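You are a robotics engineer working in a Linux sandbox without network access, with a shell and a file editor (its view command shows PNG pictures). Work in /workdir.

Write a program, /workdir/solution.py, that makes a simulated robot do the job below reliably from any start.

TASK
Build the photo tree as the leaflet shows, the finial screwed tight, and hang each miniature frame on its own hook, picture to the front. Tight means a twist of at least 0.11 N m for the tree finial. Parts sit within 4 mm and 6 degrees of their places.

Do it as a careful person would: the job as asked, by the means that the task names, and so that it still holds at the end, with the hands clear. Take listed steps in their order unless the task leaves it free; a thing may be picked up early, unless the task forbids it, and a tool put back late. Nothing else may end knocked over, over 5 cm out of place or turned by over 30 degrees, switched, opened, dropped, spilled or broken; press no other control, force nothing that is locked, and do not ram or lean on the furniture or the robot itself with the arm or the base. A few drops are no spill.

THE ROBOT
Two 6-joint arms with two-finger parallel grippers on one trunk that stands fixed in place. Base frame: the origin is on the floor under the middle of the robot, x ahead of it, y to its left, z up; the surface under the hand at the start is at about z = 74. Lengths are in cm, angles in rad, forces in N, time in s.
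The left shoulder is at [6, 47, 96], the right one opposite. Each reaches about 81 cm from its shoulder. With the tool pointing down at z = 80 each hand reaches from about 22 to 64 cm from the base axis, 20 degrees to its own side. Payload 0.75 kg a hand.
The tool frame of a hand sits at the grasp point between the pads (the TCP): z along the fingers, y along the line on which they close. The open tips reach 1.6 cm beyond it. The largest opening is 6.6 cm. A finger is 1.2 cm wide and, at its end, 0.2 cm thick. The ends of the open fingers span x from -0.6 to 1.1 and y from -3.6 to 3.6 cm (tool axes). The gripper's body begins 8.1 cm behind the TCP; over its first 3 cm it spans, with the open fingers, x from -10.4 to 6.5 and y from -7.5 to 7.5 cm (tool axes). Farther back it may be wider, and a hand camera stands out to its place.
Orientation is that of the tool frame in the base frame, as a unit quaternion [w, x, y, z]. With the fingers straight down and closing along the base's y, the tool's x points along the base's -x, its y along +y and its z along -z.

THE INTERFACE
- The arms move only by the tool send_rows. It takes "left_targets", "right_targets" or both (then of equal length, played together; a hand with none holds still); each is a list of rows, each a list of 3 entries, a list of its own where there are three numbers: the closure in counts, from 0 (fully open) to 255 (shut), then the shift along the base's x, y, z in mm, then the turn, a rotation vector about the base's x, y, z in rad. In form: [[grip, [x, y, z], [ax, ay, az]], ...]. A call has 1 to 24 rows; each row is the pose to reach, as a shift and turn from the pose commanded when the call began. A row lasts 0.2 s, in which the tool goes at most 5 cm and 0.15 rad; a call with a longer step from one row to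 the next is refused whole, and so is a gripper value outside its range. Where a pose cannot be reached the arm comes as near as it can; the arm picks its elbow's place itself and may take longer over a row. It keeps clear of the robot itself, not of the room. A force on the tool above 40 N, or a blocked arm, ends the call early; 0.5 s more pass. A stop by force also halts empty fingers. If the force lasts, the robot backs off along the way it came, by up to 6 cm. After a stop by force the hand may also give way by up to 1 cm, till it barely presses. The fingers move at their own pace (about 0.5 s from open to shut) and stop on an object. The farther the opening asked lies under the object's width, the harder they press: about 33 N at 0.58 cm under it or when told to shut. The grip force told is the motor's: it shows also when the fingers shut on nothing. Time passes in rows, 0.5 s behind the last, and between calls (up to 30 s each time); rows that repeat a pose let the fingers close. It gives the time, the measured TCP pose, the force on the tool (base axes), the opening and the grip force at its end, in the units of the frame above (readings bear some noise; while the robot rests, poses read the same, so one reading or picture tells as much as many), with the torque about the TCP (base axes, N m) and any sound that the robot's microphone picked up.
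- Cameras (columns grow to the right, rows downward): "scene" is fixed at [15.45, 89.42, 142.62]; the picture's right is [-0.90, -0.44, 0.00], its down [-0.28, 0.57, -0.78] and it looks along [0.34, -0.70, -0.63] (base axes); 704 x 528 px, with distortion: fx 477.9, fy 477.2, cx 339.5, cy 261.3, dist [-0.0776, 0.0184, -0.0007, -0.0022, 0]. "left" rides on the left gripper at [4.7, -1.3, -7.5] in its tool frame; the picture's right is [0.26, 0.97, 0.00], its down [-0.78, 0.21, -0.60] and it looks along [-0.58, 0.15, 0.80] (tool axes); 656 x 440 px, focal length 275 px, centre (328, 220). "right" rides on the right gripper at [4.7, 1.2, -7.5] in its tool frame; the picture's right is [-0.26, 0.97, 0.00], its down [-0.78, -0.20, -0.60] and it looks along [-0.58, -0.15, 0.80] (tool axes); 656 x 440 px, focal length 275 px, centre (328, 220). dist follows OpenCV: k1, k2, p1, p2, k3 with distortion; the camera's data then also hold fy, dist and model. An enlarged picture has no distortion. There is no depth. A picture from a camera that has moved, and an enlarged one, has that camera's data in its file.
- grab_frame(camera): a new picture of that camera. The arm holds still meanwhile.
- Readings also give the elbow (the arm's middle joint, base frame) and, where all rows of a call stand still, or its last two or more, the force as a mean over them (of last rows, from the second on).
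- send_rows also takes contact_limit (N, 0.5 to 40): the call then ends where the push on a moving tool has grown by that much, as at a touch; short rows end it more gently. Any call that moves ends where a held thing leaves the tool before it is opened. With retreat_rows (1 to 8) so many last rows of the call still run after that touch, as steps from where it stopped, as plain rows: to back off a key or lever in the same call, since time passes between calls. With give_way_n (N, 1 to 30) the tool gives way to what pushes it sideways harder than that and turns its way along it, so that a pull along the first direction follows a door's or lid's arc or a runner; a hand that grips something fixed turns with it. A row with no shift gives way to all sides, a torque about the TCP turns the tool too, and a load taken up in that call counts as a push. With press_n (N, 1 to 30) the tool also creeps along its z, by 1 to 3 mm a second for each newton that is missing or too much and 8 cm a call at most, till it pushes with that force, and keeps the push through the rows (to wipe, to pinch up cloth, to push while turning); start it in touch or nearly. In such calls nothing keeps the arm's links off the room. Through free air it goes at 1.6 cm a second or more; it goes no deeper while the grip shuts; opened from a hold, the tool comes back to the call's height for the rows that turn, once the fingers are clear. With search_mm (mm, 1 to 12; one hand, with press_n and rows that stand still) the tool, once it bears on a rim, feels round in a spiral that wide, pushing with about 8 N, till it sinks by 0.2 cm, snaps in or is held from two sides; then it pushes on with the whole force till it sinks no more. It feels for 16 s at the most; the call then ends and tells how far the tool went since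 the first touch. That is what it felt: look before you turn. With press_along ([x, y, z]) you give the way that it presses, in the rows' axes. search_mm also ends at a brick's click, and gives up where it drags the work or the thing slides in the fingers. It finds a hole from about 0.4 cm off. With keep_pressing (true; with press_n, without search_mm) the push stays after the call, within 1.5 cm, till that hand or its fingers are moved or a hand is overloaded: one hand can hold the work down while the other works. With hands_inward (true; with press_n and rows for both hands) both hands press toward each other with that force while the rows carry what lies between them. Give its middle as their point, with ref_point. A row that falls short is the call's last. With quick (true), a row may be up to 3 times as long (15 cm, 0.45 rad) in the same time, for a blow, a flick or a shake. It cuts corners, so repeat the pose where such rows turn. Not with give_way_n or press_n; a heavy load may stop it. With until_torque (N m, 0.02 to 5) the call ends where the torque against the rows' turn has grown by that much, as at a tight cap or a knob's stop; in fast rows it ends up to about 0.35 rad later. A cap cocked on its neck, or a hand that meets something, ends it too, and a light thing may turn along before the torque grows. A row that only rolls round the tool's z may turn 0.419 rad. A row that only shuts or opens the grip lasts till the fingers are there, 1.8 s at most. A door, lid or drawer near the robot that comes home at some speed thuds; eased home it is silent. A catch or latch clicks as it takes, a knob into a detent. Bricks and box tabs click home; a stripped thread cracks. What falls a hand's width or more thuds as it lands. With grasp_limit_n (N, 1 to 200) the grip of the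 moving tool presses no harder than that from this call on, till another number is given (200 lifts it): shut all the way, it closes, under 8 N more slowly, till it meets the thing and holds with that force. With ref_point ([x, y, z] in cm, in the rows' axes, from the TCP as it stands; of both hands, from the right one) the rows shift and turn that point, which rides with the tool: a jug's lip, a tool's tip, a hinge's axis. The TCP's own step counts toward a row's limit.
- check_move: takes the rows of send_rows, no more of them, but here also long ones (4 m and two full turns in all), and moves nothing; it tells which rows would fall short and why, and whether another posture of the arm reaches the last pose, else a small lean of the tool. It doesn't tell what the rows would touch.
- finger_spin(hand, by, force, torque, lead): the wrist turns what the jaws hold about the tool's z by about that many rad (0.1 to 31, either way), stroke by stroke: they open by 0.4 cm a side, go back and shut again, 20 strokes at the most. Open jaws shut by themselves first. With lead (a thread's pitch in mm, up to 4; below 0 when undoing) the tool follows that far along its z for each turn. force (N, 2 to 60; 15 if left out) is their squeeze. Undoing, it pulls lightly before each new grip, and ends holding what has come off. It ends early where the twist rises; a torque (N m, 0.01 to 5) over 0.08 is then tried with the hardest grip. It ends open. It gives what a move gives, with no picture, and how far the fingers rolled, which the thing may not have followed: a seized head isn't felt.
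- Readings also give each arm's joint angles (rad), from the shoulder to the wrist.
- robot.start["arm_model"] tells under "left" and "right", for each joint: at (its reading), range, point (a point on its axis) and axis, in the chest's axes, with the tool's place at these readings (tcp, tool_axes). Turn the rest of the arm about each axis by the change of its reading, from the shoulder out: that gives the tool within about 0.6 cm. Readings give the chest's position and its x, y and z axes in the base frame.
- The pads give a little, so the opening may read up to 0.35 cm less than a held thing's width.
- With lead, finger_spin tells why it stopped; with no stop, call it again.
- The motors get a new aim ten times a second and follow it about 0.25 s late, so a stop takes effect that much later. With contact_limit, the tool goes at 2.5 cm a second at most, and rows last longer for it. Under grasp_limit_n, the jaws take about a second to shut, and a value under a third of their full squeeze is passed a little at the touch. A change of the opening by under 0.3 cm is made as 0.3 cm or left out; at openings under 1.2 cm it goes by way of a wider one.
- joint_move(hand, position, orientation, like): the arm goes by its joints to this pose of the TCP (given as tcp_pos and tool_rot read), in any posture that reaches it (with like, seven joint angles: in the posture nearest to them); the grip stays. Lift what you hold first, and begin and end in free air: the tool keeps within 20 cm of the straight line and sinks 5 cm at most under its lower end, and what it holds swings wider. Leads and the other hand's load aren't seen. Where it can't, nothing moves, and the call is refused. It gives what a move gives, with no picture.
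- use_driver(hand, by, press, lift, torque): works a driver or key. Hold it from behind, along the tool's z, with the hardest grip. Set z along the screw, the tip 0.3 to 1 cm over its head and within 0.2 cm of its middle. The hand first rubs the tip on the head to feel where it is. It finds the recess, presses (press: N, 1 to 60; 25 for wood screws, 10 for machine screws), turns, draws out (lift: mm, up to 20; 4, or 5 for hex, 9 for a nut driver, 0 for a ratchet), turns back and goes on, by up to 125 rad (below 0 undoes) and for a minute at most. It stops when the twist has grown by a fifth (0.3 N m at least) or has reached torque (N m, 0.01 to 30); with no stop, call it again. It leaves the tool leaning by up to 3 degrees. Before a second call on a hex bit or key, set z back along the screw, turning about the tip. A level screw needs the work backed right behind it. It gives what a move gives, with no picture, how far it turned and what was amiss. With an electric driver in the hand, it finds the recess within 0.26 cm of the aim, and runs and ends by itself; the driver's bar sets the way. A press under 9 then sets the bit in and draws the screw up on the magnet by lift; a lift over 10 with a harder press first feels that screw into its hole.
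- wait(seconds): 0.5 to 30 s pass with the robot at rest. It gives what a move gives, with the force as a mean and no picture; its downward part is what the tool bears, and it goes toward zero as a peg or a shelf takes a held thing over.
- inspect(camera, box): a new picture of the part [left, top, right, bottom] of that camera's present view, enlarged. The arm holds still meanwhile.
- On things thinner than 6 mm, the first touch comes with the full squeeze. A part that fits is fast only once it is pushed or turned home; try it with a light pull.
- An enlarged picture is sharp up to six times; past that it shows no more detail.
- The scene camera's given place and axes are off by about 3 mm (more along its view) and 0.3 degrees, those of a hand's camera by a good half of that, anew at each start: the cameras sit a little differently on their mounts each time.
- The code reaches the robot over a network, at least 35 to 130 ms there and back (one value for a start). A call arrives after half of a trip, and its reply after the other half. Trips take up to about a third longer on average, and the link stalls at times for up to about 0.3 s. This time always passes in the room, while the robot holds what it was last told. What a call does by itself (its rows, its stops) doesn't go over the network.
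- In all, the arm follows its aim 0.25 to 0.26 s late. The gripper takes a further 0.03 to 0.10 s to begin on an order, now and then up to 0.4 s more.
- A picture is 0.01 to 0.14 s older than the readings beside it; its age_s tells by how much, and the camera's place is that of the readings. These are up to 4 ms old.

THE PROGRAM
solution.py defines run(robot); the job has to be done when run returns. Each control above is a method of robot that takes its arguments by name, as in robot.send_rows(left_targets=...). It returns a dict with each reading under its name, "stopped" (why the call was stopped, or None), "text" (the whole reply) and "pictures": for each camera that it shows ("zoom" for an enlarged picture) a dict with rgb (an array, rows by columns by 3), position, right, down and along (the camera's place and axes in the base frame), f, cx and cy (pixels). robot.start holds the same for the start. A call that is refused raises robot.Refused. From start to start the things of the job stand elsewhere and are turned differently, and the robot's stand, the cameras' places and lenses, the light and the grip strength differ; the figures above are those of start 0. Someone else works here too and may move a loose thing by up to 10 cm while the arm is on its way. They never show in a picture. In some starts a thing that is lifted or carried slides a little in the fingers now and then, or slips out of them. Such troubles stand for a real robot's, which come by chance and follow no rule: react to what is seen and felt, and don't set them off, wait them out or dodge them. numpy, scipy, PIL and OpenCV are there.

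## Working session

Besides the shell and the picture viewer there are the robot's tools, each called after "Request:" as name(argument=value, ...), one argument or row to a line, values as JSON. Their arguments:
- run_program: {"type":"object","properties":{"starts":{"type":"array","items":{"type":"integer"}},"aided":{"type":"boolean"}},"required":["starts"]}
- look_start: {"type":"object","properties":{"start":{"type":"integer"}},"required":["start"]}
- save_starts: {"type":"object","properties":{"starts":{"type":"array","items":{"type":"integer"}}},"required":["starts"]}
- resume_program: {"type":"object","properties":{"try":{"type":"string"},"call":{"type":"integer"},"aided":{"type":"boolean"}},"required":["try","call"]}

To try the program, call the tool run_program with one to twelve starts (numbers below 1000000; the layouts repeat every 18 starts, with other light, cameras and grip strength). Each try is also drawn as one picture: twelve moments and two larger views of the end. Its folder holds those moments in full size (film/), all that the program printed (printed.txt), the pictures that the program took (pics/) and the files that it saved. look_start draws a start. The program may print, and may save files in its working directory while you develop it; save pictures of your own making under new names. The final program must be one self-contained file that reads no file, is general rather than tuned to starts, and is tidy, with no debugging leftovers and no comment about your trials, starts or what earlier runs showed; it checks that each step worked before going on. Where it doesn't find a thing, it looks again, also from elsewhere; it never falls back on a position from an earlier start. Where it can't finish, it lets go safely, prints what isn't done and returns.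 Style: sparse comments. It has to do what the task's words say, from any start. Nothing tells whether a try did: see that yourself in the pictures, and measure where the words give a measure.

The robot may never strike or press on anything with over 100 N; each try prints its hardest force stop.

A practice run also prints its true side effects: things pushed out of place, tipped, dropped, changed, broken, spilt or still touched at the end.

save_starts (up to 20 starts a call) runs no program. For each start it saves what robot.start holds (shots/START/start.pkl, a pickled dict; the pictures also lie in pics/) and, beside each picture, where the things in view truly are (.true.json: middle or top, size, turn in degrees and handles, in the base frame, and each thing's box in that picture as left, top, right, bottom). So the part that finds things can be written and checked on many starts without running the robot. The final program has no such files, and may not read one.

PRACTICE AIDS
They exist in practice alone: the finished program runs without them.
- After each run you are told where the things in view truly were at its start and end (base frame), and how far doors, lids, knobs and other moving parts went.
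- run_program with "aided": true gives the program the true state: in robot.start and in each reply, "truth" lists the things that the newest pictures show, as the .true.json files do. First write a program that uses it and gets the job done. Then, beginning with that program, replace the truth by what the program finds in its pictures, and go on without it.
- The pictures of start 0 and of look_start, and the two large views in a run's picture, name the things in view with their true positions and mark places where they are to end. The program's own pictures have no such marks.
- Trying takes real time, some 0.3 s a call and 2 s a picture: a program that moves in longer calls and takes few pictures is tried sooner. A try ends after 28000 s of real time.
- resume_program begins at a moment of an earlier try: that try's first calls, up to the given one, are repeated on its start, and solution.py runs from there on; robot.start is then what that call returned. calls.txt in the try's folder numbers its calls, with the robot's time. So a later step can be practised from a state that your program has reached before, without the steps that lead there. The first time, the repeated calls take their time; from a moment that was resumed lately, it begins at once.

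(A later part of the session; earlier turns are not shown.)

```bash
cd /workdir && ls -la . src dev && wc -l src/*.py dev/*.py && python3 dev/fake.py 4 2>&1 | tail -30
```

```text
.:
total 104
drwxr-xr-x  8 agent agent  4096 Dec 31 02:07 .
drwxr-xr-x 22 root  root   4096 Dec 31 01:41 ..
drwxr-xr-x  2 agent agent  4096 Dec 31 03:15 dev
drwxr-xr-x  2 agent agent  4096 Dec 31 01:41 pics
drwxr-xr-x 19 agent agent  4096 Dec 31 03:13 runs
drwxr-xr-x 38 agent agent  4096 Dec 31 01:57 shots
-rw-r--r--  1 agent agent 70964 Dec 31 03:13 solution.py
drwxr-xr-x  2 agent agent  4096 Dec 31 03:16 src
drwxr-xr-x  3 agent agent  4096 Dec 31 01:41 start0

dev:
total 120
drwxr-xr-x 2 agent agent 4096 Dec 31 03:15 .
drwxr-xr-x 8 agent agent 4096 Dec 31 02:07 ..
-rw-r--r-- 1 agent agent 3965 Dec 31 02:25 b_models_old.py
-rw-r--r-- 1 agent agent  792 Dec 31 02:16 calib_an.py
-rw-r--r-- 1 agent agent 1002 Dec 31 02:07 common.py
-rw-r--r-- 1 agent agent 1325 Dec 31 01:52 e1.py
-rw-r--r-- 1 agent agent  759 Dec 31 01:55 e2.py
-rw-r--r-- 1 agent agent 1930 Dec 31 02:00 e3.py
-rw-r--r-- 1 agent agent 2399 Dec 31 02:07 e4.py
-rw-r--r-- 1 agent agent 1977 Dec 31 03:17 fake.py
-rw-r--r-- 1 agent agent 2301 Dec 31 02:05 kin0.py
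-rw-r--r-- 1 agent agent 2472 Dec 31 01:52 lib0.py
-rw-r--r-- 1 agent agent 1394 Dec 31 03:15 make.py
-rw-r--r-- 1 agent agent 1573 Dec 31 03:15 maps.py
-rw-r--r-- 1 agent agent  925 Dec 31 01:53 mont.py
-rw-r--r-- 1 agent agent  820 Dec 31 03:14 palm_view.py
-rw-r--r-- 1 agent agent 5979 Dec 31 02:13 parts0.py
-rw-r--r-- 1 agent agent 1157 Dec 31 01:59 pnp.py
-rw-r--r-- 1 agent agent  891 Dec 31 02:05 servo_an.py
-rw-r--r-- 1 agent agent 1408 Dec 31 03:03 show.py
-rw-r--r-- 1 agent agent 7934 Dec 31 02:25 vis0.py
-rw-r--r-- 1 agent agent  566 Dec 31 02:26 viz.py
-rw-r--r-- 1 agent agent 6697 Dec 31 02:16 world4.pkl
-rw-r--r-- 1 agent agent  705 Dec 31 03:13 x_palm.py
-rw-r--r-- 1 agent agent 1103 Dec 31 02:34 x_servo.py
-rw-r--r-- 1 agent agent  620 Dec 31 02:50 x_settle.py
-rw-r--r-- 1 agent agent 2948 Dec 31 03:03 z_debug.py

src:
total 96
drwxr-xr-x 2 agent agent  4096 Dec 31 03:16 .
drwxr-xr-x 8 agent agent  4096 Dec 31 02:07 ..
-rw-r--r-- 1 agent agent  2675 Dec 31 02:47 a_geom.py
-rw-r--r-- 1 agent agent  5065 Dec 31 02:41 b_models.py
-rw-r--r-- 1 agent agent  5179 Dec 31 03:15 c_parts.py
-rw-r--r-- 1 agent agent  3005 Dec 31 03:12 d_state.py
-rw-r--r-- 1 agent agent  8809 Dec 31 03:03 e_vision.py
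-rw-r--r-- 1 agent agent 12792 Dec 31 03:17 f_arm.py
-rw-r--r-- 1 agent agent  8279 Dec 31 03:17 g_site.py
-rw-r--r-- 1 agent agent  7493 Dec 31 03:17 h_plan.py
-rw-r--r-- 1 agent agent  2965 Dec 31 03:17 i_find.py
-rw-r--r-- 1 agent agent 10751 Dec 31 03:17 j_job.py
   121 src/a_geom.py
   110 src/b_models.py
    96 src/c_parts.py
    78 src/d_state.py
   176 src/e_vision.py
   259 src/f_arm.py
   159 src/g_site.py
   164 src/h_plan.py
    50 src/i_find.py
   233 src/j_job.py
    82 dev/b_models_old.py
    18 dev/calib_an.py
    18 dev/common.py
    31 dev/e1.py
    15 dev/e2.py
    33 dev/e3.py
    47 dev/e4.py
    36 dev/fake.py
    49 dev/kin0.py
    47 dev/lib0.py
    24 dev/make.py
    23 dev/maps.py
    20 dev/mont.py
    14 dev/palm_view.py
    81 dev/parts0.py
    25 dev/pnp.py
    16 dev/servo_an.py
    25 dev/show.py
   137 dev/vis0.py
    10 dev/viz.py
    14 dev/x_palm.py
    21 dev/x_servo.py
    15 dev/x_settle.py
    64 dev/z_debug.py
  2311 total
[0] confirm foot 1.00 doubt 2.56
[0] confirm foot 1.00 doubt 2.53
[0] gripped foot 0.9 0.9 [ 0.4  0.4  0.1 -0.2  0.3  0.1]
[0] drag [ 0.  0.  0.  0. -0.  0.] [0.5, 0.0, -0.4]
[0] foot [0. 0. 0. 0. 0. 0.]
[0] plan lower trunk left goal [ 0.    0.42 -0.91]
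[0] confirm lower trunk 1.00 doubt 2.34
[0] confirm lower trunk 1.00 doubt 2.28
[0] gripped lower trunk 0.9 0.9 [ 0.2  0.1 -0.8  0.   0.   0. ]
[0] in hand lower trunk 1.00 [0. 0. 0. 0. 0. 0.]
[0] plan lower trunk left goal [-0.    0.42 -0.91]
[0] measure 1.00 1.00 [-0.9  1.8 36.3  0.  -0.   0.2] slid [0. 0. 0. 0. 0. 0.] doubt 2.579
[0] measure 1.00 1.00 [-0.  -0.3 20.3 -0.   0.  -0. ] slid [0. 0. 0. 0. 0. 0.] doubt 2.602
[0] ready [ 0.   0.  17.5  0.  -0.   0. ]
[0]   down [-0.4 -0.4 11.9 -0.1  0.1  0. ] [-0.5, 2.1, -1.0]
[0]   down [ 0.   0.   7.9  0.  -0.  -0. ] [-0.5, 2.1, -1.0]
[0]   down [ 0.   0.   3.9  0.  -0.  -0. ] [-0.5, 2.1, -1.0]
[0]   down [ 0.   0.  -0.1  0.  -0.  -0. ] [-0.5, 2.1, -1.0]
[0]   down [ 0.   0.  -4.1  0.  -0.  -0. ] [-0.5, 2.1, -1.0]
[0] measure 1.00 1.00 [ 0.   0.  -4.1  0.  -0.  -0. ] slid [0. 0. 0. 0. 0. 0.] doubt 2.640
[0] left lower trunk 1.00 [0. 0. 0. 0. 0. 0.]
[0] plan long left goal [ 0.  0. -1.]
[0] confirm long 1.00 doubt 2.20
TROUBLE 4 Trouble('the left arm cannot reach there')
4 calls 32 rows 282 cpu 1
```

```bash
cd /workdir && cat src/a_geom.py src/b_models.py src/c_parts.py
```

```text
"""Builds the photo tree with two soft arms, guided by fitting part models to camera edges."""
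import itertools
from functools import cached_property, lru_cache

import cv2
import numpy as np
from scipy.linalg import block_diag
from scipy.optimize import lsq_linear
from scipy.sparse.csgraph import dijkstra
from scipy.spatial import ConvexHull
from scipy.spatial.distance import cdist
from scipy.spatial.transform import Rotation

# Lengths are in cm. Poses are 4x4 matrices. A part's own axes: x right, y back, z up.
TABLE = 74.0
X, Y, Z = np.eye(3)
DEG = np.pi / 180
RANDOM = np.random.default_rng(0)


class Trouble(Exception):
    """A step did not work."""


class Stopped(Trouble):
    """The robot ended a move early."""


class Missing(Trouble):
    """A thing is not where it was thought to be."""


# ---------------------------------------------------------------- geometry

def rot(v):
    return cv2.Rodrigues(np.asarray(v, float))[0]


def rotvec(R):
    return Rotation.from_matrix(R[:3, :3]).as_rotvec()


def pose(p=(0, 0, 0), R=None):
    T = np.eye(4)
    T[:3, 3] = p
    if R is not None:
        T[:3, :3] = R[:3, :3]
    return T


def shift(x=0.0, y=0.0, z=0.0):
    return pose((x, y, z))


def turn(axis, degrees):
    return pose(R=rot(np.asarray(axis) * degrees * DEG))


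def inv(T):
    return pose(-T[:3, :3].T @ T[:3, 3], T[:3, :3].T)


def apply(T, P):
    return np.asarray(P, float) @ T[:3, :3].T + T[:3, 3]


def norm(v):
    return np.linalg.norm(v, axis=-1)


def unit(v):
    return v / (norm(v)[..., None] + 1e-12)


def gap(A, B):
    """Shift and turn, in base axes, that lead from pose B to pose A."""
    return np.r_[A[:3, 3] - B[:3, 3], rotvec(A[:3, :3] @ B[:3, :3].T)]


def nudged(T, d):
    return pose(T[:3, 3] + d[:3], rot(d[3:]) @ T[:3, :3])


def skew(v):
    return np.array([[0, -v[2], v[1]], [v[2], 0, -v[0]], [-v[1], v[0], 0]])


def adjoint(T):
    A = np.zeros((6, 6))
    A[:3, :3] = A[3:, 3:] = T[:3, :3]
    A[:3, 3:] = skew(T[:3, 3]) @ T[:3, :3]
    return A


def yaw_of(T):
    return np.arctan2(T[1, 0], T[0, 0]) / DEG


def tilt_of(T):
    return np.arccos(np.clip(T[2, 2], -1, 1)) / DEG


def wrap(degrees, period=360.0):
    return (degrees + period / 2) % period - period / 2


def levelled(T):
    return pose(T[:3, 3]) @ turn(Z, yaw_of(T))


def pointing(p, z, y=None):
    """A pose at p whose z axis runs along z, and whose y axis is as near to y as it can be."""
    z = unit(np.asarray(z, float))
    x = unit(np.cross(np.eye(3)[abs(z).argmin()] if y is None else y, z))
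    return pose(p, np.c_[x, np.cross(z, x), z])


def grid(*axes):
    return np.array(list(itertools.product(*axes)), float)


# ---------------------------------------------------------------- shapes

class Solid:
    """A convex piece. Edges of faces whose normal is in `seams` are joints, not outlines."""

    def __init__(self, points, stuff, seams=(), creases=True, drawn=True):
        hull = ConvexHull(points)
        self.points, self.stuff = hull.points[hull.vertices], stuff
        self.triangles = hull.points[hull.simplices]
        self.planes = hull.equations[np.unique(hull.equations.round(4), axis=0, return_index=True)[1]]
        self.edges = []
        normals = hull.equations[:, :3]
        for i, k in itertools.product(range(len(normals) if drawn else 0), range(3)):
            j = hull.neighbors[i, k]
            bend = normals[i] @ normals[j]
            if j > i and bend < 0.9999 and all(max(normals[i] @ s, normals[j] @ s) < 0.999 for s in seams):
                a, b = hull.points[np.delete(hull.simplices[i], k)]
                self.edges.append(np.r_[a, b, normals[i], normals[j], creases and bend < 0.85])

    def surface(self, spacing):
        out = []
        for corners in self.triangles:
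            n = int(norm(corners - np.roll(corners, 1, 0)).max() / spacing) + 1
            ij = np.array(np.triu_indices(n + 1)).T
            out.append(np.c_[ij[:, 0], ij[:, 1] - ij[:, 0], n - ij[:, 1]] / n @ corners)
        P = np.vstack([self.points] + out)
        return P[np.unique(np.floor(P / spacing), axis=0, return_index=True)[1]]


def box(size, centre, stuff, **kw):
    return Solid(grid(*[(-0.5, 0.5)] * 3) * size + centre, stuff, **kw)


def rod(a, b, ra, rb, stuff, n=12, ends=(False, False), **kw):
    a, b = np.array(a, float), np.array(b, float)
    axis = unit(b - a)
    u = unit(np.cross(axis, Y if abs(axis[1]) < 0.9 else X))
    t = (np.arange(n) + 0.5) * 2 * np.pi / n
    ring = np.outer(np.cos(t), u) + np.outer(np.sin(t), np.cross(axis, u))
    seams = [s for s, shown in zip((-axis, axis), ends) if not shown]
    return Solid(np.vstack([a + ra * ring, b + rb * ring]), stuff, seams, **kw)


def wire(points, radius, stuff):
    return [rod(a, b, radius, radius, stuff) for a, b in zip(points, points[1:])]


def drum(z0, z1, r0, r1, stuff, n=32, ends=(True, True), **kw):
    return rod(Z * z0, Z * z1, r0, r1, stuff, n, ends, **kw)


def lathe(profile, stuff, n):
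    t = np.arange(n) * 2 * np.pi / n
    return Solid(np.vstack([np.c_[r * np.cos(t), r * np.sin(t), np.full(n, z)] for r, z in profile]), stuff, creases=False)


def outline(corners, normal):
    """Edges drawn on a face, such as the rim of a hole."""
    corners = np.array(corners, float)
    return [np.r_[a, b, normal, normal, 1] for a, b in zip(corners, np.roll(corners, -1, 0))]


def rectangle(w, d, centre, normal=Z):
    u, v = (X, Y) if abs(normal[2]) else (X, Z)
    corners = [centre + u * i * w / 2 + v * j * d / 2 for i, j in ((1, 1), (-1, 1), (-1, -1), (1, -1))]
    return outline(corners, normal)


class Model:
    def __init__(self, solids, marks=(), spacing=0.5):
        self.solids, self.spacing = solids, spacing
        E = np.array([e for s in solids for e in s.edges] + list(marks)).reshape(-1, 13)
        self.stuff = np.array([s.stuff for s in solids for _ in s.edges] + [""] * len(marks))
        self.a, self.b, self.n1, self.n2, self.crease = E[:, :3], E[:, 3:6], E[:, 6:9], E[:, 9:12], E[:, 12] > 0
        self.points = np.vstack([s.points for s in solids])
        self.low, self.high = self.points.min(0), self.points.max(0)
        self.centre = (self.low + self.high) / 2
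        self.radius = norm(self.points - self.centre).max()
        self.planes = np.vstack([s.planes for s in solids])
        self.first = np.cumsum([0] + [len(s.planes) for s in solids[:-1]])

    @cached_property
    def cloud(self):
        return np.vstack([s.surface(self.spacing) for s in self.solids])

    def hides(self, eye, P, grow=0.0, skin=0.03):
        """Which points lie behind or in the model, as seen from the eye (all in the model's axes)."""
        ray = unit(P - eye)
        near = norm(np.cross(self.centre - eye, ray)) < self.radius + 2 * grow
        hidden = np.zeros(len(P), bool)
        if near.any():
            N = self.planes[:, :3]
            start = N @ eye + self.planes[:, 3] - grow + 0.012
            rate = ray[near] @ N.T
            t = -start / np.where(abs(rate) < 1e-9, 1e-9, rate)
            enter = np.maximum.reduceat(np.where(rate <= -1e-9, t, 0), self.first, 1)
            leave = np.minimum.reduceat(np.where(rate > -1e-9, t, 1e9), self.first, 1)
            reach = norm(P[near] - eye)[:, None] - skin
            hidden[near] = (enter < np.minimum(leave, reach)).any(1)
        return hidden

    def depth(self, P):
        """Roughly how far points lie outside the model (negative inside)."""
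        return np.maximum.reduceat(P @ self.planes[:, :3].T + self.planes[:, 3], self.first, 1).min(1)

    def clearance(self, P, limit):
        near = ((P > self.low - limit) & (P < self.high + limit)).all(1)
        return min(limit, self.depth(P[near]).min()) if near.any() else limit


# ---------------------------------------------------------------- the kit and the hands

KNOTS = {"long": ((4.11, 0.82), (11.23, 2.38), (14.0, 2.6)),
         "middle": ((3.08, 0.8), (7.76, 2.38), (9.5, 2.6)),
         "short": ((2.09, 0.73), (4.24, 2.38), (5.0, 2.6))}
TRUNK_TOP, HUB_TOP, FOOT_TOP, BOARD_TOP, BAIL_TOP = 6.3, 1.2, 2.0, 0.6, 7.85
SLOT_Y, SLOT_DEPTH = -4.2, 0.8
TRUNK_SPOTS = {"lower trunk": (9.5, 3.5), "upper trunk": (9.5, 10.5), "threaded trunk": (9.5, -3.5)}
SEATS = {"long": (-10, 0), "middle": (-4, 4), "short": (2, 8.5)}
HOLDERS = grid((1.05, 9.57), (-8.33, 0, 8.33))[:, ::-1]
PLATE_SPOT = (0, -7.5)
# From the leaflet: each frame's branch and side (-1 is left, seen from the front).
HOOKS = {"red": ("long", -1), "blue": ("long", 1), "green": ("middle", -1), "yellow": ("middle", 1),
         "white": ("short", -1), "purple": ("short", 1)}
# What each piece of the stem goes onto, at what height, and how deep.
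STACK = {"lower trunk": ("foot", FOOT_TOP, 1.6), "long": ("lower trunk", TRUNK_TOP, 2.8),
         "upper trunk": ("lower trunk", TRUNK_TOP + HUB_TOP, 1.6), "middle": ("upper trunk", TRUNK_TOP, 2.8),
         "threaded trunk": ("upper trunk", TRUNK_TOP + HUB_TOP, 1.6), "short": ("threaded trunk", TRUNK_TOP, 2.2)}
ORDER = [*STACK, "plate", "finial", *HOOKS]


def tenon(z0, z1):
    square = grid((-1, 1), (-1, 1))
    rings = ((0.45, z0), (0.45, z1 - 0.2), (0.31, z1))
    return Solid(np.vstack([np.c_[square * r, np.full(4, z)] for r, z in rings]), "brass")


def trunk_model(threaded):
    wood = [drum(0, 2.0, 1.094, 1.093, "bark", ends=(True, False)),
            drum(2.0, 3.9, 1.093, 0.978, "bark", ends=(False, False)),
            drum(3.9, TRUNK_TOP, 0.978, 1.086, "bark", ends=(False, True))]
    stud = [tenon(TRUNK_TOP, 7.47), drum(7.47, 8.47, 0.29, 0.29, "steel", 16, (False, True))]
    return Model(wood + (stud if threaded else [tenon(TRUNK_TOP, 9.1)]), rectangle(0.98, 0.98, 0 * Z, -Z))


def branch_model(knots):
    solids = [box((2.19, 2.19, HUB_TOP), Z * HUB_TOP / 2, "iron")]
    for side in (-1, 1):
        x, z = side * knots[-1][0], knots[-1][1]
        solids += wire([(side * 0.9, 0, 0.6)] + [(side * a, 0, b) for a, b in knots], 0.345, "iron")
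        solids += wire([(x, 0, z), (x, -2.2, z), (x, -2.6, z + 0.5)], 0.19, "brass")
    return Model(solids, rectangle(0.98, 0.98, Z * HUB_TOP) + rectangle(0.98, 0.98, 0 * Z, -Z))


def frame_model(colour):
    bail = [(-0.8, 0, 5.8), (-1.0, 0, 6.87), (0, 0, BAIL_TOP), (1.0, 0, 6.87), (0.8, 0, 5.8)]
    return Model([box((5.2, 0.94, 5.8), Z * 2.9, colour)] + wire(bail, 0.12, "brass"),
                 rectangle(4.05, 4.65, np.array([0, -0.47, 2.9]), -Y))


def board_model(depth, blocks):
    solids = [box(size, (x, y, BOARD_TOP + size[2] / 2), "wood") for size, (x, y) in blocks]
    return Model([box((25, depth, BOARD_TOP), Z * BOARD_TOP / 2, "wood")] + solids, spacing=0.7)


FOOT = Model([lathe(((6.99, 0), (6.99, 1.86), (6.85, FOOT_TOP)), "marble", 72), tenon(FOOT_TOP, 3.6)],
             rectangle(6.12, 0.48, np.array([0, SLOT_Y, FOOT_TOP])))
FINIAL = Model([drum(0, 1.11, 0.8, 0.8, "brass", ends=(True, False)),
                lathe(((0.8, 1.11), (1.29, 1.49), (1.29, 2.54), (0.7, 3.0)), "brass", 32)], spacing=0.3)
PLATE = Model([box((6.0, 0.36, 2.8), Z * 1.4, "brass")])
PLAIN_TRUNK, THREADED_TRUNK = trunk_model(False), trunk_model(True)
BRANCHES = {name: branch_model(knots) for name, knots in KNOTS.items()}
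FRAMES = {colour: frame_model(colour) for colour in HOOKS}
BRANCH_BOARD = board_model(31, [((1.55, 1.55, 1.2), at) for at in SEATS.values()])
FRAME_BOARD = board_model(24, [((6.4, 2.2, 0.97), at) for at in HOLDERS] + [((7.2, 1.6, 0.8), PLATE_SPOT)])

FINGER = np.array([[.81, 0, 1.65], [-.17, 0, 1.62], [.81, .19, 1.65], [-.17, .19, 1.62],
                   [2.3, .52, -4], [-2.6, .67, -5], [1.92, 2.72, -4], [-2.6, 3.0, -5]])
KNUCKLE = np.array([[x, y, z] for y in (0.6, 2.9) for x, z in (
    (2.0, -3.9), (2.7, -4.3), (3.0, -5.0), (2.8, -5.7), (2.0, -8.1), (-3.6, -8.1), (-3.0, -4.6))])
PINCH = np.array([0.32, 0.0, 1.15])
OPEN = 6.59
PALM = [box((6.6, 15.0, 3.0), (0.2, 0, -9.6), "hand", drawn=False),
        box((7.0, 7.0, 8.0), (0, 0, -14.5), "hand", drawn=False),
        box((8.4, 5.2, 6.0), (-6.2, 0, -11.1), "hand", drawn=False)]


@lru_cache(maxsize=None)
def finger_model(opening):
    return Model([Solid((shape + Y * opening / 2) * (1, side, 1), "hand", creases=False, drawn=shape is FINGER)
                  for side in (-1, 1) for shape in (FINGER, KNUCKLE)], spacing=0.8)


@lru_cache(maxsize=None)
def palm_model(side):
    return Model(PALM + [box((3.2, 2.4, 2.6), (5.0, -1.35 * side, -8.2), "hand", drawn=False)], spacing=1.2)


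LINK = Model([drum(-4, 36, 4.5, 4.5, "hand", 8, drawn=False)])
PLATFORM = Model([box((45, 126, 23), (-5.2, 0, 71.5), "hand", drawn=False)])
TABLE_TOP = Model([box((122, 74, 2), (0, 37, -1), "table", seams=(Y, -Z))])
# The space behind the frame board, where the leaflet leans, from the middle of the table's front edge.
LEAFLET = Model([Solid(np.array([(x, y, z) for x in (-6, 61) for y, z in ((39, 0), (74, 0), (50, 28), (74, 28))]),
                       "paper", drawn=False)])
```

```bash
cd /workdir && cat src/d_state.py src/e_vision.py src/f_arm.py
```

```text
# ---------------------------------------------------------------- what is known, and how well

class Belief:
    """One Kalman filter over the poses of all things and the hidden errors of arms and cameras."""

    def __init__(self):
        self.nodes, self.cov = [], np.zeros((0, 0))

    def add(self, node, sigma):
        self.nodes.append(node)
        self.cov = block_diag(self.cov, np.diag(np.square(sigma)))
        return slice(len(self.cov) - len(sigma), len(self.cov))

    def root(self):
        power, axes = np.linalg.eigh(self.cov)
        return axes * np.sqrt(np.maximum(power, 0))

    def nudge(self, d):
        for node in self.nodes:
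            node.nudge(d[node.at])

    def fade(self, at, keep, sigma):
        self.cov[at] *= keep
        self.cov[:, at] *= keep
        self.cov[at, at] += np.diag(np.square(sigma))


def spread(across, up, lean, spin):
    return np.array([across, across, up, lean * DEG, lean * DEG, spin * DEG])


class Thing:
    """A part or a camera. Its pose is kept relative to what carries it."""

    def __init__(self, belief, name, model, parent, local, sigma):
        self.belief, self.name, self.model, self.parent, self.local = belief, name, model, parent, local
        self.at = belief.add(self, sigma)

    @property
    def T(self):
        return self.parent.T @ self.local if self.parent else self.local

    def axes(self):
        return adjoint(pose(self.T[:3, 3], self.parent.T if self.parent else None))

    def jacobian(self):
        """The twist about the base's origin that a change of the filter's state gives to this thing."""
        J = self.parent.jacobian() if self.parent else np.zeros((6, len(self.belief.cov)))
        J[:, self.at] += self.axes()
        return J

    def nudge(self, d):
        self.local = nudged(self.local, d)

    def put(self, parent, local, sigma):
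        self.parent, self.local = parent, local
        self.belief.fade(self.at, 0, sigma)

    def loosen(self, sigma, pivot=None):
        """Add doubt, along the carrier's axes; it may have turned about the pivot, a point of the carrier."""
        A = (np.eye(6) if pivot is None else adjoint(pose(pivot - self.local[:3, 3]))) * sigma
        self.belief.cov[self.at, self.at] += A @ A.T

    def pass_to(self, parent, sigma):
        """Change the carrier, keeping the pose and what is known of it."""
        J = self.jacobian() - (parent.jacobian() if parent else 0)
        self.parent, self.local = parent, inv(parent.T) @ self.T if parent else self.T
        F = np.eye(J.shape[1])
        F[self.at] = np.linalg.solve(self.axes(), J)
        self.belief.cov = F @ self.belief.cov @ F.T
        self.loosen(sigma)

    def doubt(self, other, point):
        """Standard deviation, in the worst direction, of one of its points relative to another thing."""
        J = np.c_[np.eye(3), -skew(apply(self.T, point))] @ (self.jacobian() - other.jacobian())
        return np.sqrt(np.linalg.eigvalsh(J @ self.belief.cov @ J.T)[-1])


# ---------------------------------------------------------------- fitting models to pictures

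OPPONENT = np.array([[1 / 3, 1 / 3, 1 / 3], [0.8, -0.8, 0], [0.4, 0.4, -0.8]], np.float32)


class Lens:
    """How a camera sees, with the models of what stands in its way."""

    def __init__(self, shot, eye, blockers=()):
        self.eye, self.T, self.f, self.blockers = eye, eye.T, shot["f"], list(blockers)
        self.middle = np.array([shot["cx"], shot["cy"]]) - 0.5
        self.size = np.array(shot["rgb"].shape[1::-1])

    def project(self, P):
        Q = (P - self.T[:3, 3]) @ self.T[:3, :3]
        z = np.maximum(Q[..., 2], 1e-3)
        return Q[..., :2] / z[..., None] * self.f + self.middle, z

    def rays(self, pixels):
        pixels = np.asarray(pixels, float)
        return np.concatenate([(pixels - self.middle) / self.f, np.ones_like(pixels[..., :1])], -1) @ self.T[:3, :3].T

    def shows(self, P, things=()):
        u, z = self.project(P)
        seen = (z > 2) & (u > 4).all(1) & (u < self.size - 5).all(1)
        for model, T, grow in self.blockers + [(t.model, t.T, 0.0) for t in things]:
            if seen.any():
                seen[seen] = ~model.hides(apply(inv(T), self.T[:3, 3]), apply(inv(T), P[seen]), grow)
        return seen


class Picture(Lens):
    def __init__(self, shot, eye, blockers):
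        super().__init__(shot, eye, blockers)
        self.rgb = shot["rgb"]
        smooth = cv2.GaussianBlur(self.rgb.astype(np.float32), (0, 0), 0.8) @ OPPONENT.T
        grain = np.median(norm(smooth[::3, 2::3] - smooth[::3, :-2:3])) / 2
        self.image = smooth / max(grain, 0.3)

    @lru_cache(maxsize=8)
    def edge_maps(self, shrink):
        """Edge strength by direction, eight of them, on a shrunk and softened picture."""
        image = cv2.resize(self.image, None, fx=1 / shrink, fy=1 / shrink, interpolation=cv2.INTER_AREA)
        gx, gy = (cv2.Sobel(image, cv2.CV_32F, *d) / 8 for d in ((1, 0), (0, 1)))
        maps = []
        for angle in np.arange(8) * np.pi / 8:
            c, s = np.cos(angle), np.sin(angle)
            g = np.maximum(norm(gx * c + gy * s) - 2 * norm(gy * c - gx * s), 0).astype(np.float32)
            g = cv2.dilate(g * g / (g * g + 16), np.ones((3, 3)))
            maps.append(np.pad(cv2.GaussianBlur(g, (0, 0), 1.2), 1))
        return np.array(maps)

    def edge_score(self, pixels, normals, shrink):
        maps = self.edge_maps(shrink)
        way = np.round(np.arctan2(normals[..., 1], normals[..., 0]) * 8 / np.pi).astype(int) % 8
        u = np.clip((pixels + 0.5) / shrink + 1, 0, np.array(maps.shape[:0:-1]) - 1).astype(int)
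        return maps[way, u[..., 1], u[..., 0]]


class Sight:
    """Points along the edges of one thing that a picture should show."""

    def __init__(self, picture, thing, things, step=5):
        self.picture, self.thing, model, T = picture, thing, thing.model, thing.T
        eye = apply(inv(T), picture.T[:3, 3])
        front1, front2 = (((eye - model.a) * n).sum(1) > 0 for n in (model.n1, model.n2))
        k = np.flatnonzero((front1 != front2) | (front1 & front2 & model.crease))
        along = model.b[k] - model.a[k]
        middle = model.a[k] + along / 2 - eye
        length = np.minimum(norm(np.cross(along, unit(middle))) * picture.f / norm(middle), 4000) + 1e-6
        at = np.arange(step / 2, length.sum(), step)
        i = np.searchsorted(np.cumsum(length), at)
        P = model.b[k[i]] - along[i] * ((np.cumsum(length)[i] - at) / length[i])[:, None]
        seen = picture.shows(apply(T, P), things)
        self.P, self.edge = P[seen], k[i][seen]
        self.rim = (front1 != front2)[self.edge]
        self.u, self.z = picture.project(apply(T, self.P))
        self.tangent = unit(picture.project(apply(T, self.P + 0.01 * unit(along[i][seen])))[0] - self.u)
        self.normal = self.tangent[:, ::-1] * (1, -1)
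        self.match = np.zeros(len(self.P))

    def slopes(self, directions):
        """How far the points move along these picture directions, per twist of the thing about its origin."""
        picture, T = self.picture, self.thing.T
        W = apply(T, self.P)
        u, z = picture.project(W)
        g = np.c_[directions * picture.f, -((u - picture.middle) * directions).sum(1)] / z[:, None]
        g = g @ picture.T[:3, :3].T
        return np.c_[g, np.cross(W - T[:3, 3], g)]

    def chain(self):
        return adjoint(pose(-self.thing.T[:3, 3])) @ (self.thing.jacobian() - self.picture.eye.jacobian())

    def probe(self, reach):
        """Candidate edges on the normal through each point."""
        steps = np.arange(-reach - 2, reach + 3)
        profile = 0
        for slide in (-2, 0, 2):
            at = ((self.u + slide * self.tangent)[:, None] + steps[:, None] * self.normal[:, None]).astype(np.float32)
            profile += cv2.remap(self.picture.image, at, None, cv2.INTER_LINEAR, borderMode=cv2.BORDER_REPLICATE) / 3
        g = norm(profile[:, 2:] - profile[:, :-2]) / 2
        before, here, after = g[:, :-2], g[:, 1:-1], g[:, 2:]
        self.strength = np.where((here >= before) & (here > after) & (here > 1.2), here ** 2 / (here ** 2 + 9), 0)
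        self.offset = steps[2:-2] + np.clip((before - after) / np.minimum(2 * (before + after) - 4 * here, -1e-6), -.5, .5)

    def evidence(self, width):
        """Information on the thing's twist, capped by what the model's own errors allow."""
        u = self.picture.project(apply(self.thing.T, self.P))[0]
        miss = self.offset - ((u - self.u) * self.normal).sum(1)[:, None]
        weight = self.strength * np.exp(-0.5 * (miss / width) ** 2)
        best = np.arange(len(u)), weight.argmax(1)
        self.match, J = weight[best], self.slopes(self.normal)
        weighted = J.T * self.match / (2 * max(width, 1.0) ** 2)
        A, g = weighted @ J, weighted @ miss[best]
        centre = apply(self.thing.T, self.P.mean(0))
        ray = centre - self.picture.T[:3, 3]
        move = adjoint(pose(centre - self.thing.T[:3, 3]))
        floor = move @ block_diag(np.eye(3) * 0.01 ** 2 + np.outer(ray, ray) * 0.005 ** 2, np.eye(3) * 0.003 ** 2) @ move.T
        cap = np.linalg.inv(np.eye(6) + A @ floor)
        return cap @ A, cap @ g


def sights_of(picture, targets, things, step=5):
    picture.T = picture.eye.T
    return [s for s in (Sight(picture, t, things, step) for t in targets) if len(s.P) >= 6]


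def lock_on(picture, sights, root):
    """Coarse alignment: the draw from the present doubt that lays the most model edges on picture edges."""
    motion = np.concatenate([np.stack([s.slopes(np.tile(d, (len(s.P), 1))) for d in np.eye(2)], 1) @ (s.chain() @ root)
                             for s in sights])
    pick = RANDOM.permutation(len(motion))[:400]
    motion, u, normal = motion[pick], *(np.vstack([getattr(s, a) for s in sights])[pick] for a in ("u", "normal"))
    _, size, modes = np.linalg.svd(motion.reshape(2 * len(pick), -1) / np.sqrt(len(pick)), full_matrices=False)
    n = min(int((size > 1.5).sum()), 8)
    if not n:
        return np.zeros(len(root)), 3 * size[0] + 2
    flat = (motion @ modes[:n].T).reshape(-1, n).T
    shrink = int(np.clip(size[0] / 7, 1, 5))
    draws = RANDOM.normal(size=(4000, n)) * 1.2
    draws[0] = 0
    for jitter in (5, 3.5, 2.5, 1.5, 1, 0):
        score = picture.edge_score(u + (draws @ flat).reshape(len(draws), -1, 2), normal, shrink).mean(1)
        best = draws[np.argsort(0.003 * (draws ** 2).sum(1) - score)[:30]]
        noise = RANDOM.normal(size=(800, n)) * np.minimum(jitter * shrink / size[:n], 0.8)
        draws = np.vstack([best, best[RANDOM.integers(30, size=800)] + noise])
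    return best[0] @ modes[:n], 4.0 * shrink + 2


def fit(belief, picture, targets, things, least=0.3):
    """Update the belief from one picture. Returns how well each target's edges were found, from 0 to 1."""
    sights = sights_of(picture, targets, things)
    if not sights:
        return {}
    root = belief.root()
    y, reach = lock_on(picture, sights, root)
    belief.nudge(root @ y)
    for reach in (reach, max(reach / 2, 4), 4, 3):
        sights = sights_of(picture, targets, things)
        for s in sights:
            s.probe(int(reach) + 1)
        chains = [s.chain() @ root for s in sights]
        for width in np.maximum(reach * np.array([0.5, 0.35, 0.25]), 1.0):
            H, pull = np.eye(len(y)), -y
            for s, chain in zip(sights, chains):
                A, g = s.evidence(width)
                if s.match.mean() > least or reach > 3:
                    H += chain.T @ A @ chain
                    pull = pull + chain.T @ g
            d = np.linalg.solve(H, pull)
            belief.nudge(root @ d)
            picture.T, y = picture.eye.T, y + d
    belief.cov = root @ np.linalg.solve(H, root.T)
    return {s.thing: s for s in sights}


# ---------------------------------------------------------------- the arms

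UPPER, ELBOW_OFFSET, FORE, WRIST = 30.0, 5.955, 30.0, 19.97
LOW = np.array([-1.6, -1.7, 0.36, -2.95, -1.72, -2.95])
HIGH = np.array([2.2, 1.15, 2.95, 2.95, 2.12, 2.95])
LEVER = np.array([45.0, 50.0, 35.0, 12.0, 20.0, 8.0])
DOWN = np.diag([-1.0, 1, -1, 1])
COUNTS = ((0, 0.99, 1.9, 3.51, 4.99, OPEN), (255, 215, 180, 120, 60, 0))


def about_y(a):
    c, s = np.cos(a), np.sin(a)
    return np.array([[c, 0, s], [0, 1, 0], [-s, 0, c]])


def about_z(a):
    c, s = np.cos(a), np.sin(a)
    return np.array([[c, -s, 0], [s, c, 0], [0, 0, 1]])


def facing(yaw, pitch):
    """Fingers down, then leaned by `pitch` degrees toward the heading `yaw`."""
    return turn(Z, yaw) @ turn(Y, -pitch) @ DOWN


class Linkage:
    """The nominal kinematics of one arm."""

    def __init__(self, side):
        self.side, self.shoulder = side, np.array([6.0, 47.0 * side, 96.0])
        self.rest = pose((21, 44 * side, 106)) @ facing(0, 0)

    def chain(self, q):
        """The tool's pose, and a point and the direction of each joint's axis."""
        R1 = about_z(-self.side * q[0])
        R3 = R1 @ about_y(q[1] + q[2])
        R4 = R3 @ about_z(-self.side * q[3])
        R6 = R4 @ about_y(q[4]) @ about_z(-self.side * q[5])
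        elbow = self.shoulder + R1 @ about_y(q[1]) @ (ELBOW_OFFSET, 0, UPPER)
        wrist = elbow + FORE * R3[:, 2]
        points = np.array([self.shoulder, self.shoulder, elbow, wrist, wrist, wrist])
        axes = np.array([-self.side * Z, R1[:, 1], R1[:, 1], -self.side * R3[:, 2], R4[:, 1], -self.side * R6[:, 2]])
        return pose(wrist + WRIST * R6[:, 2], R6), points, axes

    def angles(self, T):
        """For each tool pose the two postures with the elbow up, the wrist bent either way; NaN out of reach."""
        x, y, h = np.moveaxis(T[..., :3, 3] - WRIST * T[..., :3, 2] - self.shoulder, -1, 0)
        r, upper = np.hypot(x, y), np.hypot(UPPER, ELBOW_OFFSET)
        cos = (r * r + h * h - upper ** 2 - FORE ** 2) / (2 * upper * FORE)
        bend = np.arccos(np.where(abs(cos) < 1, cos, np.nan))
        heading, lead = np.arctan2(y, x), np.arctan2(ELBOW_OFFSET, UPPER)
        lift = np.arctan2(r, h) - np.arctan2(FORE * np.sin(bend), upper + FORE * cos)
        c, s, cp, sp = np.cos(heading), np.sin(heading), np.cos(lift + bend), np.sin(lift + bend)
        forearm = np.stack([np.stack(v, -1) for v in ((c * cp, s * cp, -sp), (-s, c, 0 * c), (c * sp, s * sp, cp))], -2)
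        M = forearm @ T[..., :3, :3]
        roll, spin = np.arctan2(M[..., 1, 2], M[..., 0, 2]), np.arctan2(M[..., 2, 1], -M[..., 2, 0])
        q = np.stack([-self.side * heading, lift - lead, bend + lead, -self.side * roll,
                      np.arccos(np.clip(M[..., 2, 2], -1, 1)), -self.side * spin], -1)
        return np.stack([q, q * (1, 1, 1, 1, -1, 1) - np.sign(q) * (0, 0, 0, np.pi, 0, np.pi)], -2)

    def strain(self, T):
        """A cost for working in these postures. It grows toward the joints' limits and toward a straight wrist."""
        q = self.angles(T)
        room = np.minimum(q - LOW, HIGH - q)
        room[..., 4] = np.minimum(room[..., 4], abs(q[..., 4]) - 0.14)
        cost = (np.maximum(1 - room / (0.3, 0.3, 0.5, 0.3, 0.3, 0.3), 0) ** 2).sum(-1) * 2
        return np.where((room > 0).all(-1), cost + 0.1 * abs(q[..., 3]) + 0.1 * abs(q[..., 5]), np.inf)

    def load(self, q):
        """Gravity's torque on each joint, in N m."""
        T, points, axes = self.chain(q)
        centres = np.array([(points[1] + points[2]) / 2, (points[2] + points[3]) / 2, points[3] + 8 * T[:3, 2]])
        weights = np.array([[8, 8, 9], [8, 8, 9], [0, 8, 9], [0, 0, 9], [0, 0, 9], [0, 0, 0]]) / 100
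        arm = weights @ centres - weights.sum(1)[:, None] * points
        return arm[:, 0] * axes[:, 1] - arm[:, 1] * axes[:, 0]

    def balls(self, q):
        """Centres and radii of spheres round the links, the last three round the hand."""
        T, points, _ = self.chain(q)
        t = np.linspace(0, 1, 7)[:, None]
        centres = np.vstack([points[1] + t * (points[2] - points[1]), points[2] + t[1:] * (points[3] - points[2]),
                             apply(T, [(0, 0, -16), (-1.5, 0, -10), (0, 0, -3)])])
        return centres, np.array([7, 5, 4, 4, 4, 5, 6, 6, 5, 4.5, 4.5, 5, 4.5, 5.5, 9.5, 6])


class Arm(Linkage):
    """An arm whose joints stick, sag and read a little wrong. `T` is where its tool truly is."""

    WOBBLE = np.array([2.0, 2.5, 2.5, 4.0, 4.0, 4.0]) / 1000
    NOISE = np.array([0.5, 0.5, 0.6, 0.8, 0.8, 0.8]) / 1000

    def __init__(self, robot, belief, name):
        super().__init__(1 if name == "left" else -1)
        self.robot, self.belief, self.name = robot, belief, name
        # Joint offsets, joint flex under gravity, the shoulder's place, and what changes from move to move.
        sigma = np.r_[np.full(6, 0.03), 0, 0.002, 0.004, 0.01, 0.01, 0, np.full(3, 0.25), self.WOBBLE]
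        self.error, self.at = np.zeros(len(sigma)), belief.add(self, sigma)
        self.slack, self.count, self.held = np.zeros(6), 0, None
        self.read(robot.start)
        self.mount = inv(self.T) @ camera_pose(robot.start["pictures"][name])
        self.camera = Thing(belief, name, None, self, self.mount, spread(0.15, 0.15, 0.25, 0.25))
        self.fingers = Thing(belief, "fingers", None, self, np.eye(4), spread(0.02, 0.02, 0.1, 0.1))

    def read(self, reply):
        self.q = np.delete(reply[self.name + "_joint angles"], 2)
        self.opening, self.reply = reply[self.name + "_grip_width"], reply
        turned = Rotation.from_quat(np.roll(reply[self.name + "_tool_rot"], -1)).as_matrix()
        self.refine(pose(reply[self.name + "_tcp_pos"], turned), 0.5)

    def refine(self, tool, turn_weight):
        """Joint angles are rounded; the tool's pose tells them more finely."""
        T, points, axes = self.chain(self.q)
        weight = np.r_[np.full(3, 0.1), np.full(3, turn_weight)]
        J = np.vstack([np.cross(axes, T[:3, 3] - points).T, axes.T]) * weight[:, None]
        self.q = self.q + np.linalg.solve(J.T @ J + np.eye(6), J.T @ (gap(tool, T) * weight))
        self.frames = None

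    def true_angles(self, q):
        return q + self.error[:6] + self.error[6:12] * self.load(q) + self.error[15:]

    def true_chain(self, q):
        T, points, axes = self.chain(self.true_angles(q))
        return pose(self.error[12:15]) @ T, points + self.error[12:15], axes

    @property
    def T(self):
        self.frames = self.frames or self.true_chain(self.q)
        return self.frames[0]

    @property
    def bend(self):
        return int(self.true_angles(self.q)[4] < 0)

    def outline(self, eye):
        """The models that may hide things from this camera, each with its pose and a margin."""
        T, points, _ = self.true_chain(self.q)
        shapes = [(finger_model(round(self.opening, 1)), T, 0.15)]
        if eye is not self.camera:
            shapes.append((palm_model(self.side), T, 0.0))
            shapes += [(LINK, pointing(a, b - a), 0.0) for a, b in ((points[1], points[2]), (points[2], points[3]))]
        return shapes

    def jacobian(self):
        _, points, axes = self.frames or self.true_chain(self.q)
        screws = np.vstack([np.cross(points, axes).T, axes.T])
        J = np.zeros((6, len(self.belief.cov)))
        J[:, self.at] = np.hstack([screws, screws * self.load(self.q), np.eye(6, 3), screws])
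        return J

    def nudge(self, d):
        self.error, self.frames = self.error + d, None

    def posture(self, T, bend=None):
        """The joint readings at which the tool truly has this pose, the wrist bent as now unless told."""
        angles = self.angles(pose(-self.error[12:15]) @ T)[self.bend if bend is None else bend]
        if not ((angles > LOW - 0.1) & (angles < HIGH + 0.1)).all():
            raise Trouble(f"the {self.name} arm cannot reach there")
        q = angles
        for _ in range(2):
            q = q + angles - self.true_angles(q)
        return q

    def play(self, q):
        """Per joint: how far it hangs below its aim, and half the width of the band in which it sticks."""
        load = self.load(q)
        return (np.array([0, 2.9, 0, 0, 0, 0]) * load / 1000,
                (np.array([2.2, 8, 5.5, 1.7, 2.2, 2]) + np.array([0, 1.45, 0, 0, 0, 0]) * abs(load)) / 1000)

    def aim(self):
        return self.q - self.play(self.q)[0] + self.slack

    def send(self, aims, **how):
        """One call through these joint aims."""
        before, origin = self.q, self.chain(self.aim())[0]
        steps = [gap(self.chain(a)[0], origin) for a in aims]
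        rows = [[int(self.count), (10 * d[:3]).tolist(), d[3:].tolist()] for d in steps]
        self.read(self.robot.send_rows(**{self.name + "_targets": rows}, **how))
        self.slack = aims[-1] + self.play(self.q)[0] - self.q
        self.shaken(norm((self.q - before) * LEVER))
        if self.reply["stopped"]:
            self.slack = np.zeros(6)
            raise Stopped(self.reply["stopped"])

    def drive(self, path, pace=3.0, touching=False, **how):
        """Follow these postures, leading each joint by its play."""
        aims, q, slack, way, leg = [], self.q, self.slack, np.zeros(6), np.zeros(6)
        for goal in path:
            sag, band = self.play(goal)
            step = np.where(abs(goal - q) * LEVER > 0.012, goal - q, 0)
            now = np.sign(step)
            leg = np.where(now * way < 0, 0, leg) + abs(step)
            way = np.where(now != 0, now, way)
            slack = np.where(now != 0, now * np.maximum(0.85 * band, now * slack), slack)
            if not aims:
                aims.append(q - self.play(q)[0] + slack)
            q = q + step
            aims.append(q - sag + slack)
        aims += [aims[-1]] * 3
        while aims:
            rows, last = [], self.aim()
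            while aims and len(rows) < 24:
                d = gap(self.chain(aims[0])[0], self.chain(last)[0])
                n = int(max(norm(d[:3]) / pace, norm(d[3:]) / min(0.05 * pace, 0.12), abs(aims[0] - last).max() / 0.15)) + 1
                last = last + (aims[0] - last) / n
                rows.append(last)
                aims = aims[n == 1:]
            self.send(rows, **how)
        if not touching:
            pulled = (way != 0) & (way * (q - self.q) < leg - 0.0007)
            self.slack = np.where(pulled, way * self.play(self.q)[1], self.slack)

    def line(self, T, pace=1.5, **how):
        """Move the tool straight to this pose."""
        start, d = self.T, gap(T, self.T)
        n = int(max(norm(d[:3]) / pace, norm(d[3:]) / 0.1)) + 1
        path = np.array([self.posture(nudged(start, d * i / n)) for i in range(1, n + 1)])
        if abs(np.diff(np.vstack([self.q, path]), axis=0)).max() > 0.7:
            raise Trouble(f"the {self.name} wrist would have to flip")
        self.drive(path, max(pace, 1.0) * 1.3, **how)

    def settle(self, T, within=0.1, point=PINCH, tries=6, give=(1, 1, 1), **how):
        """Bring the tool to this pose. `point` is the place on it that matters; `give` widens `within` per axis."""
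        weight = 1 / np.r_[within * np.array(give), np.full(3, 0.008 + 0.05 * within)]
        for _ in range(tries):
            miss = gap(T @ pose(point), self.T @ pose(point)) * weight
            if norm(miss) < 1:
                return True
            # Turning the shoulder or the elbow back is coarse, so the other joints make up small errors.
            _, points, axes = self.frames
            J = np.vstack([np.cross(axes, apply(self.T, point) - points).T, axes.T]) * weight[:, None]
            way = np.sign(self.slack) * (0, 1, 1, 0, 0, 0)
            fine = lsq_linear(J, miss, (np.where(way > 0, 0, -1), np.where(way < 0, 0, 1)), "bvls")
            if norm(fine.fun) < 0.7 and norm(fine.x * LEVER) < 0.8:
                self.drive([self.q + fine.x], **how)
            else:
                self.line(T, **how)
        return False

    def slack_off(self):
        """Stop pushing: no joint is left aiming beyond its play."""
        band = self.play(self.q)[1]
        self.send([self.aim() - self.slack + np.clip(self.slack, -0.5 * band, 0.5 * band)])

    def jaws(self, opening, **how):
        self.count = round(np.interp(opening, *COUNTS))
        self.send([self.aim()] * 2, **how)

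    def shaken(self, travel):
        keep = np.exp(-travel / 15)
        wobble = slice(self.at.stop - 6, self.at.stop)
        self.error[15:] *= keep
        self.belief.fade(wobble, keep, np.hypot(self.WOBBLE * np.sqrt(1 - keep ** 2), self.NOISE * min(travel * 5, 1)))
        self.frames = None


def camera_pose(shot):
    return pose(shot["position"], Rotation.from_matrix(np.array([shot["right"], shot["down"], shot["along"]]).T).as_matrix())
```

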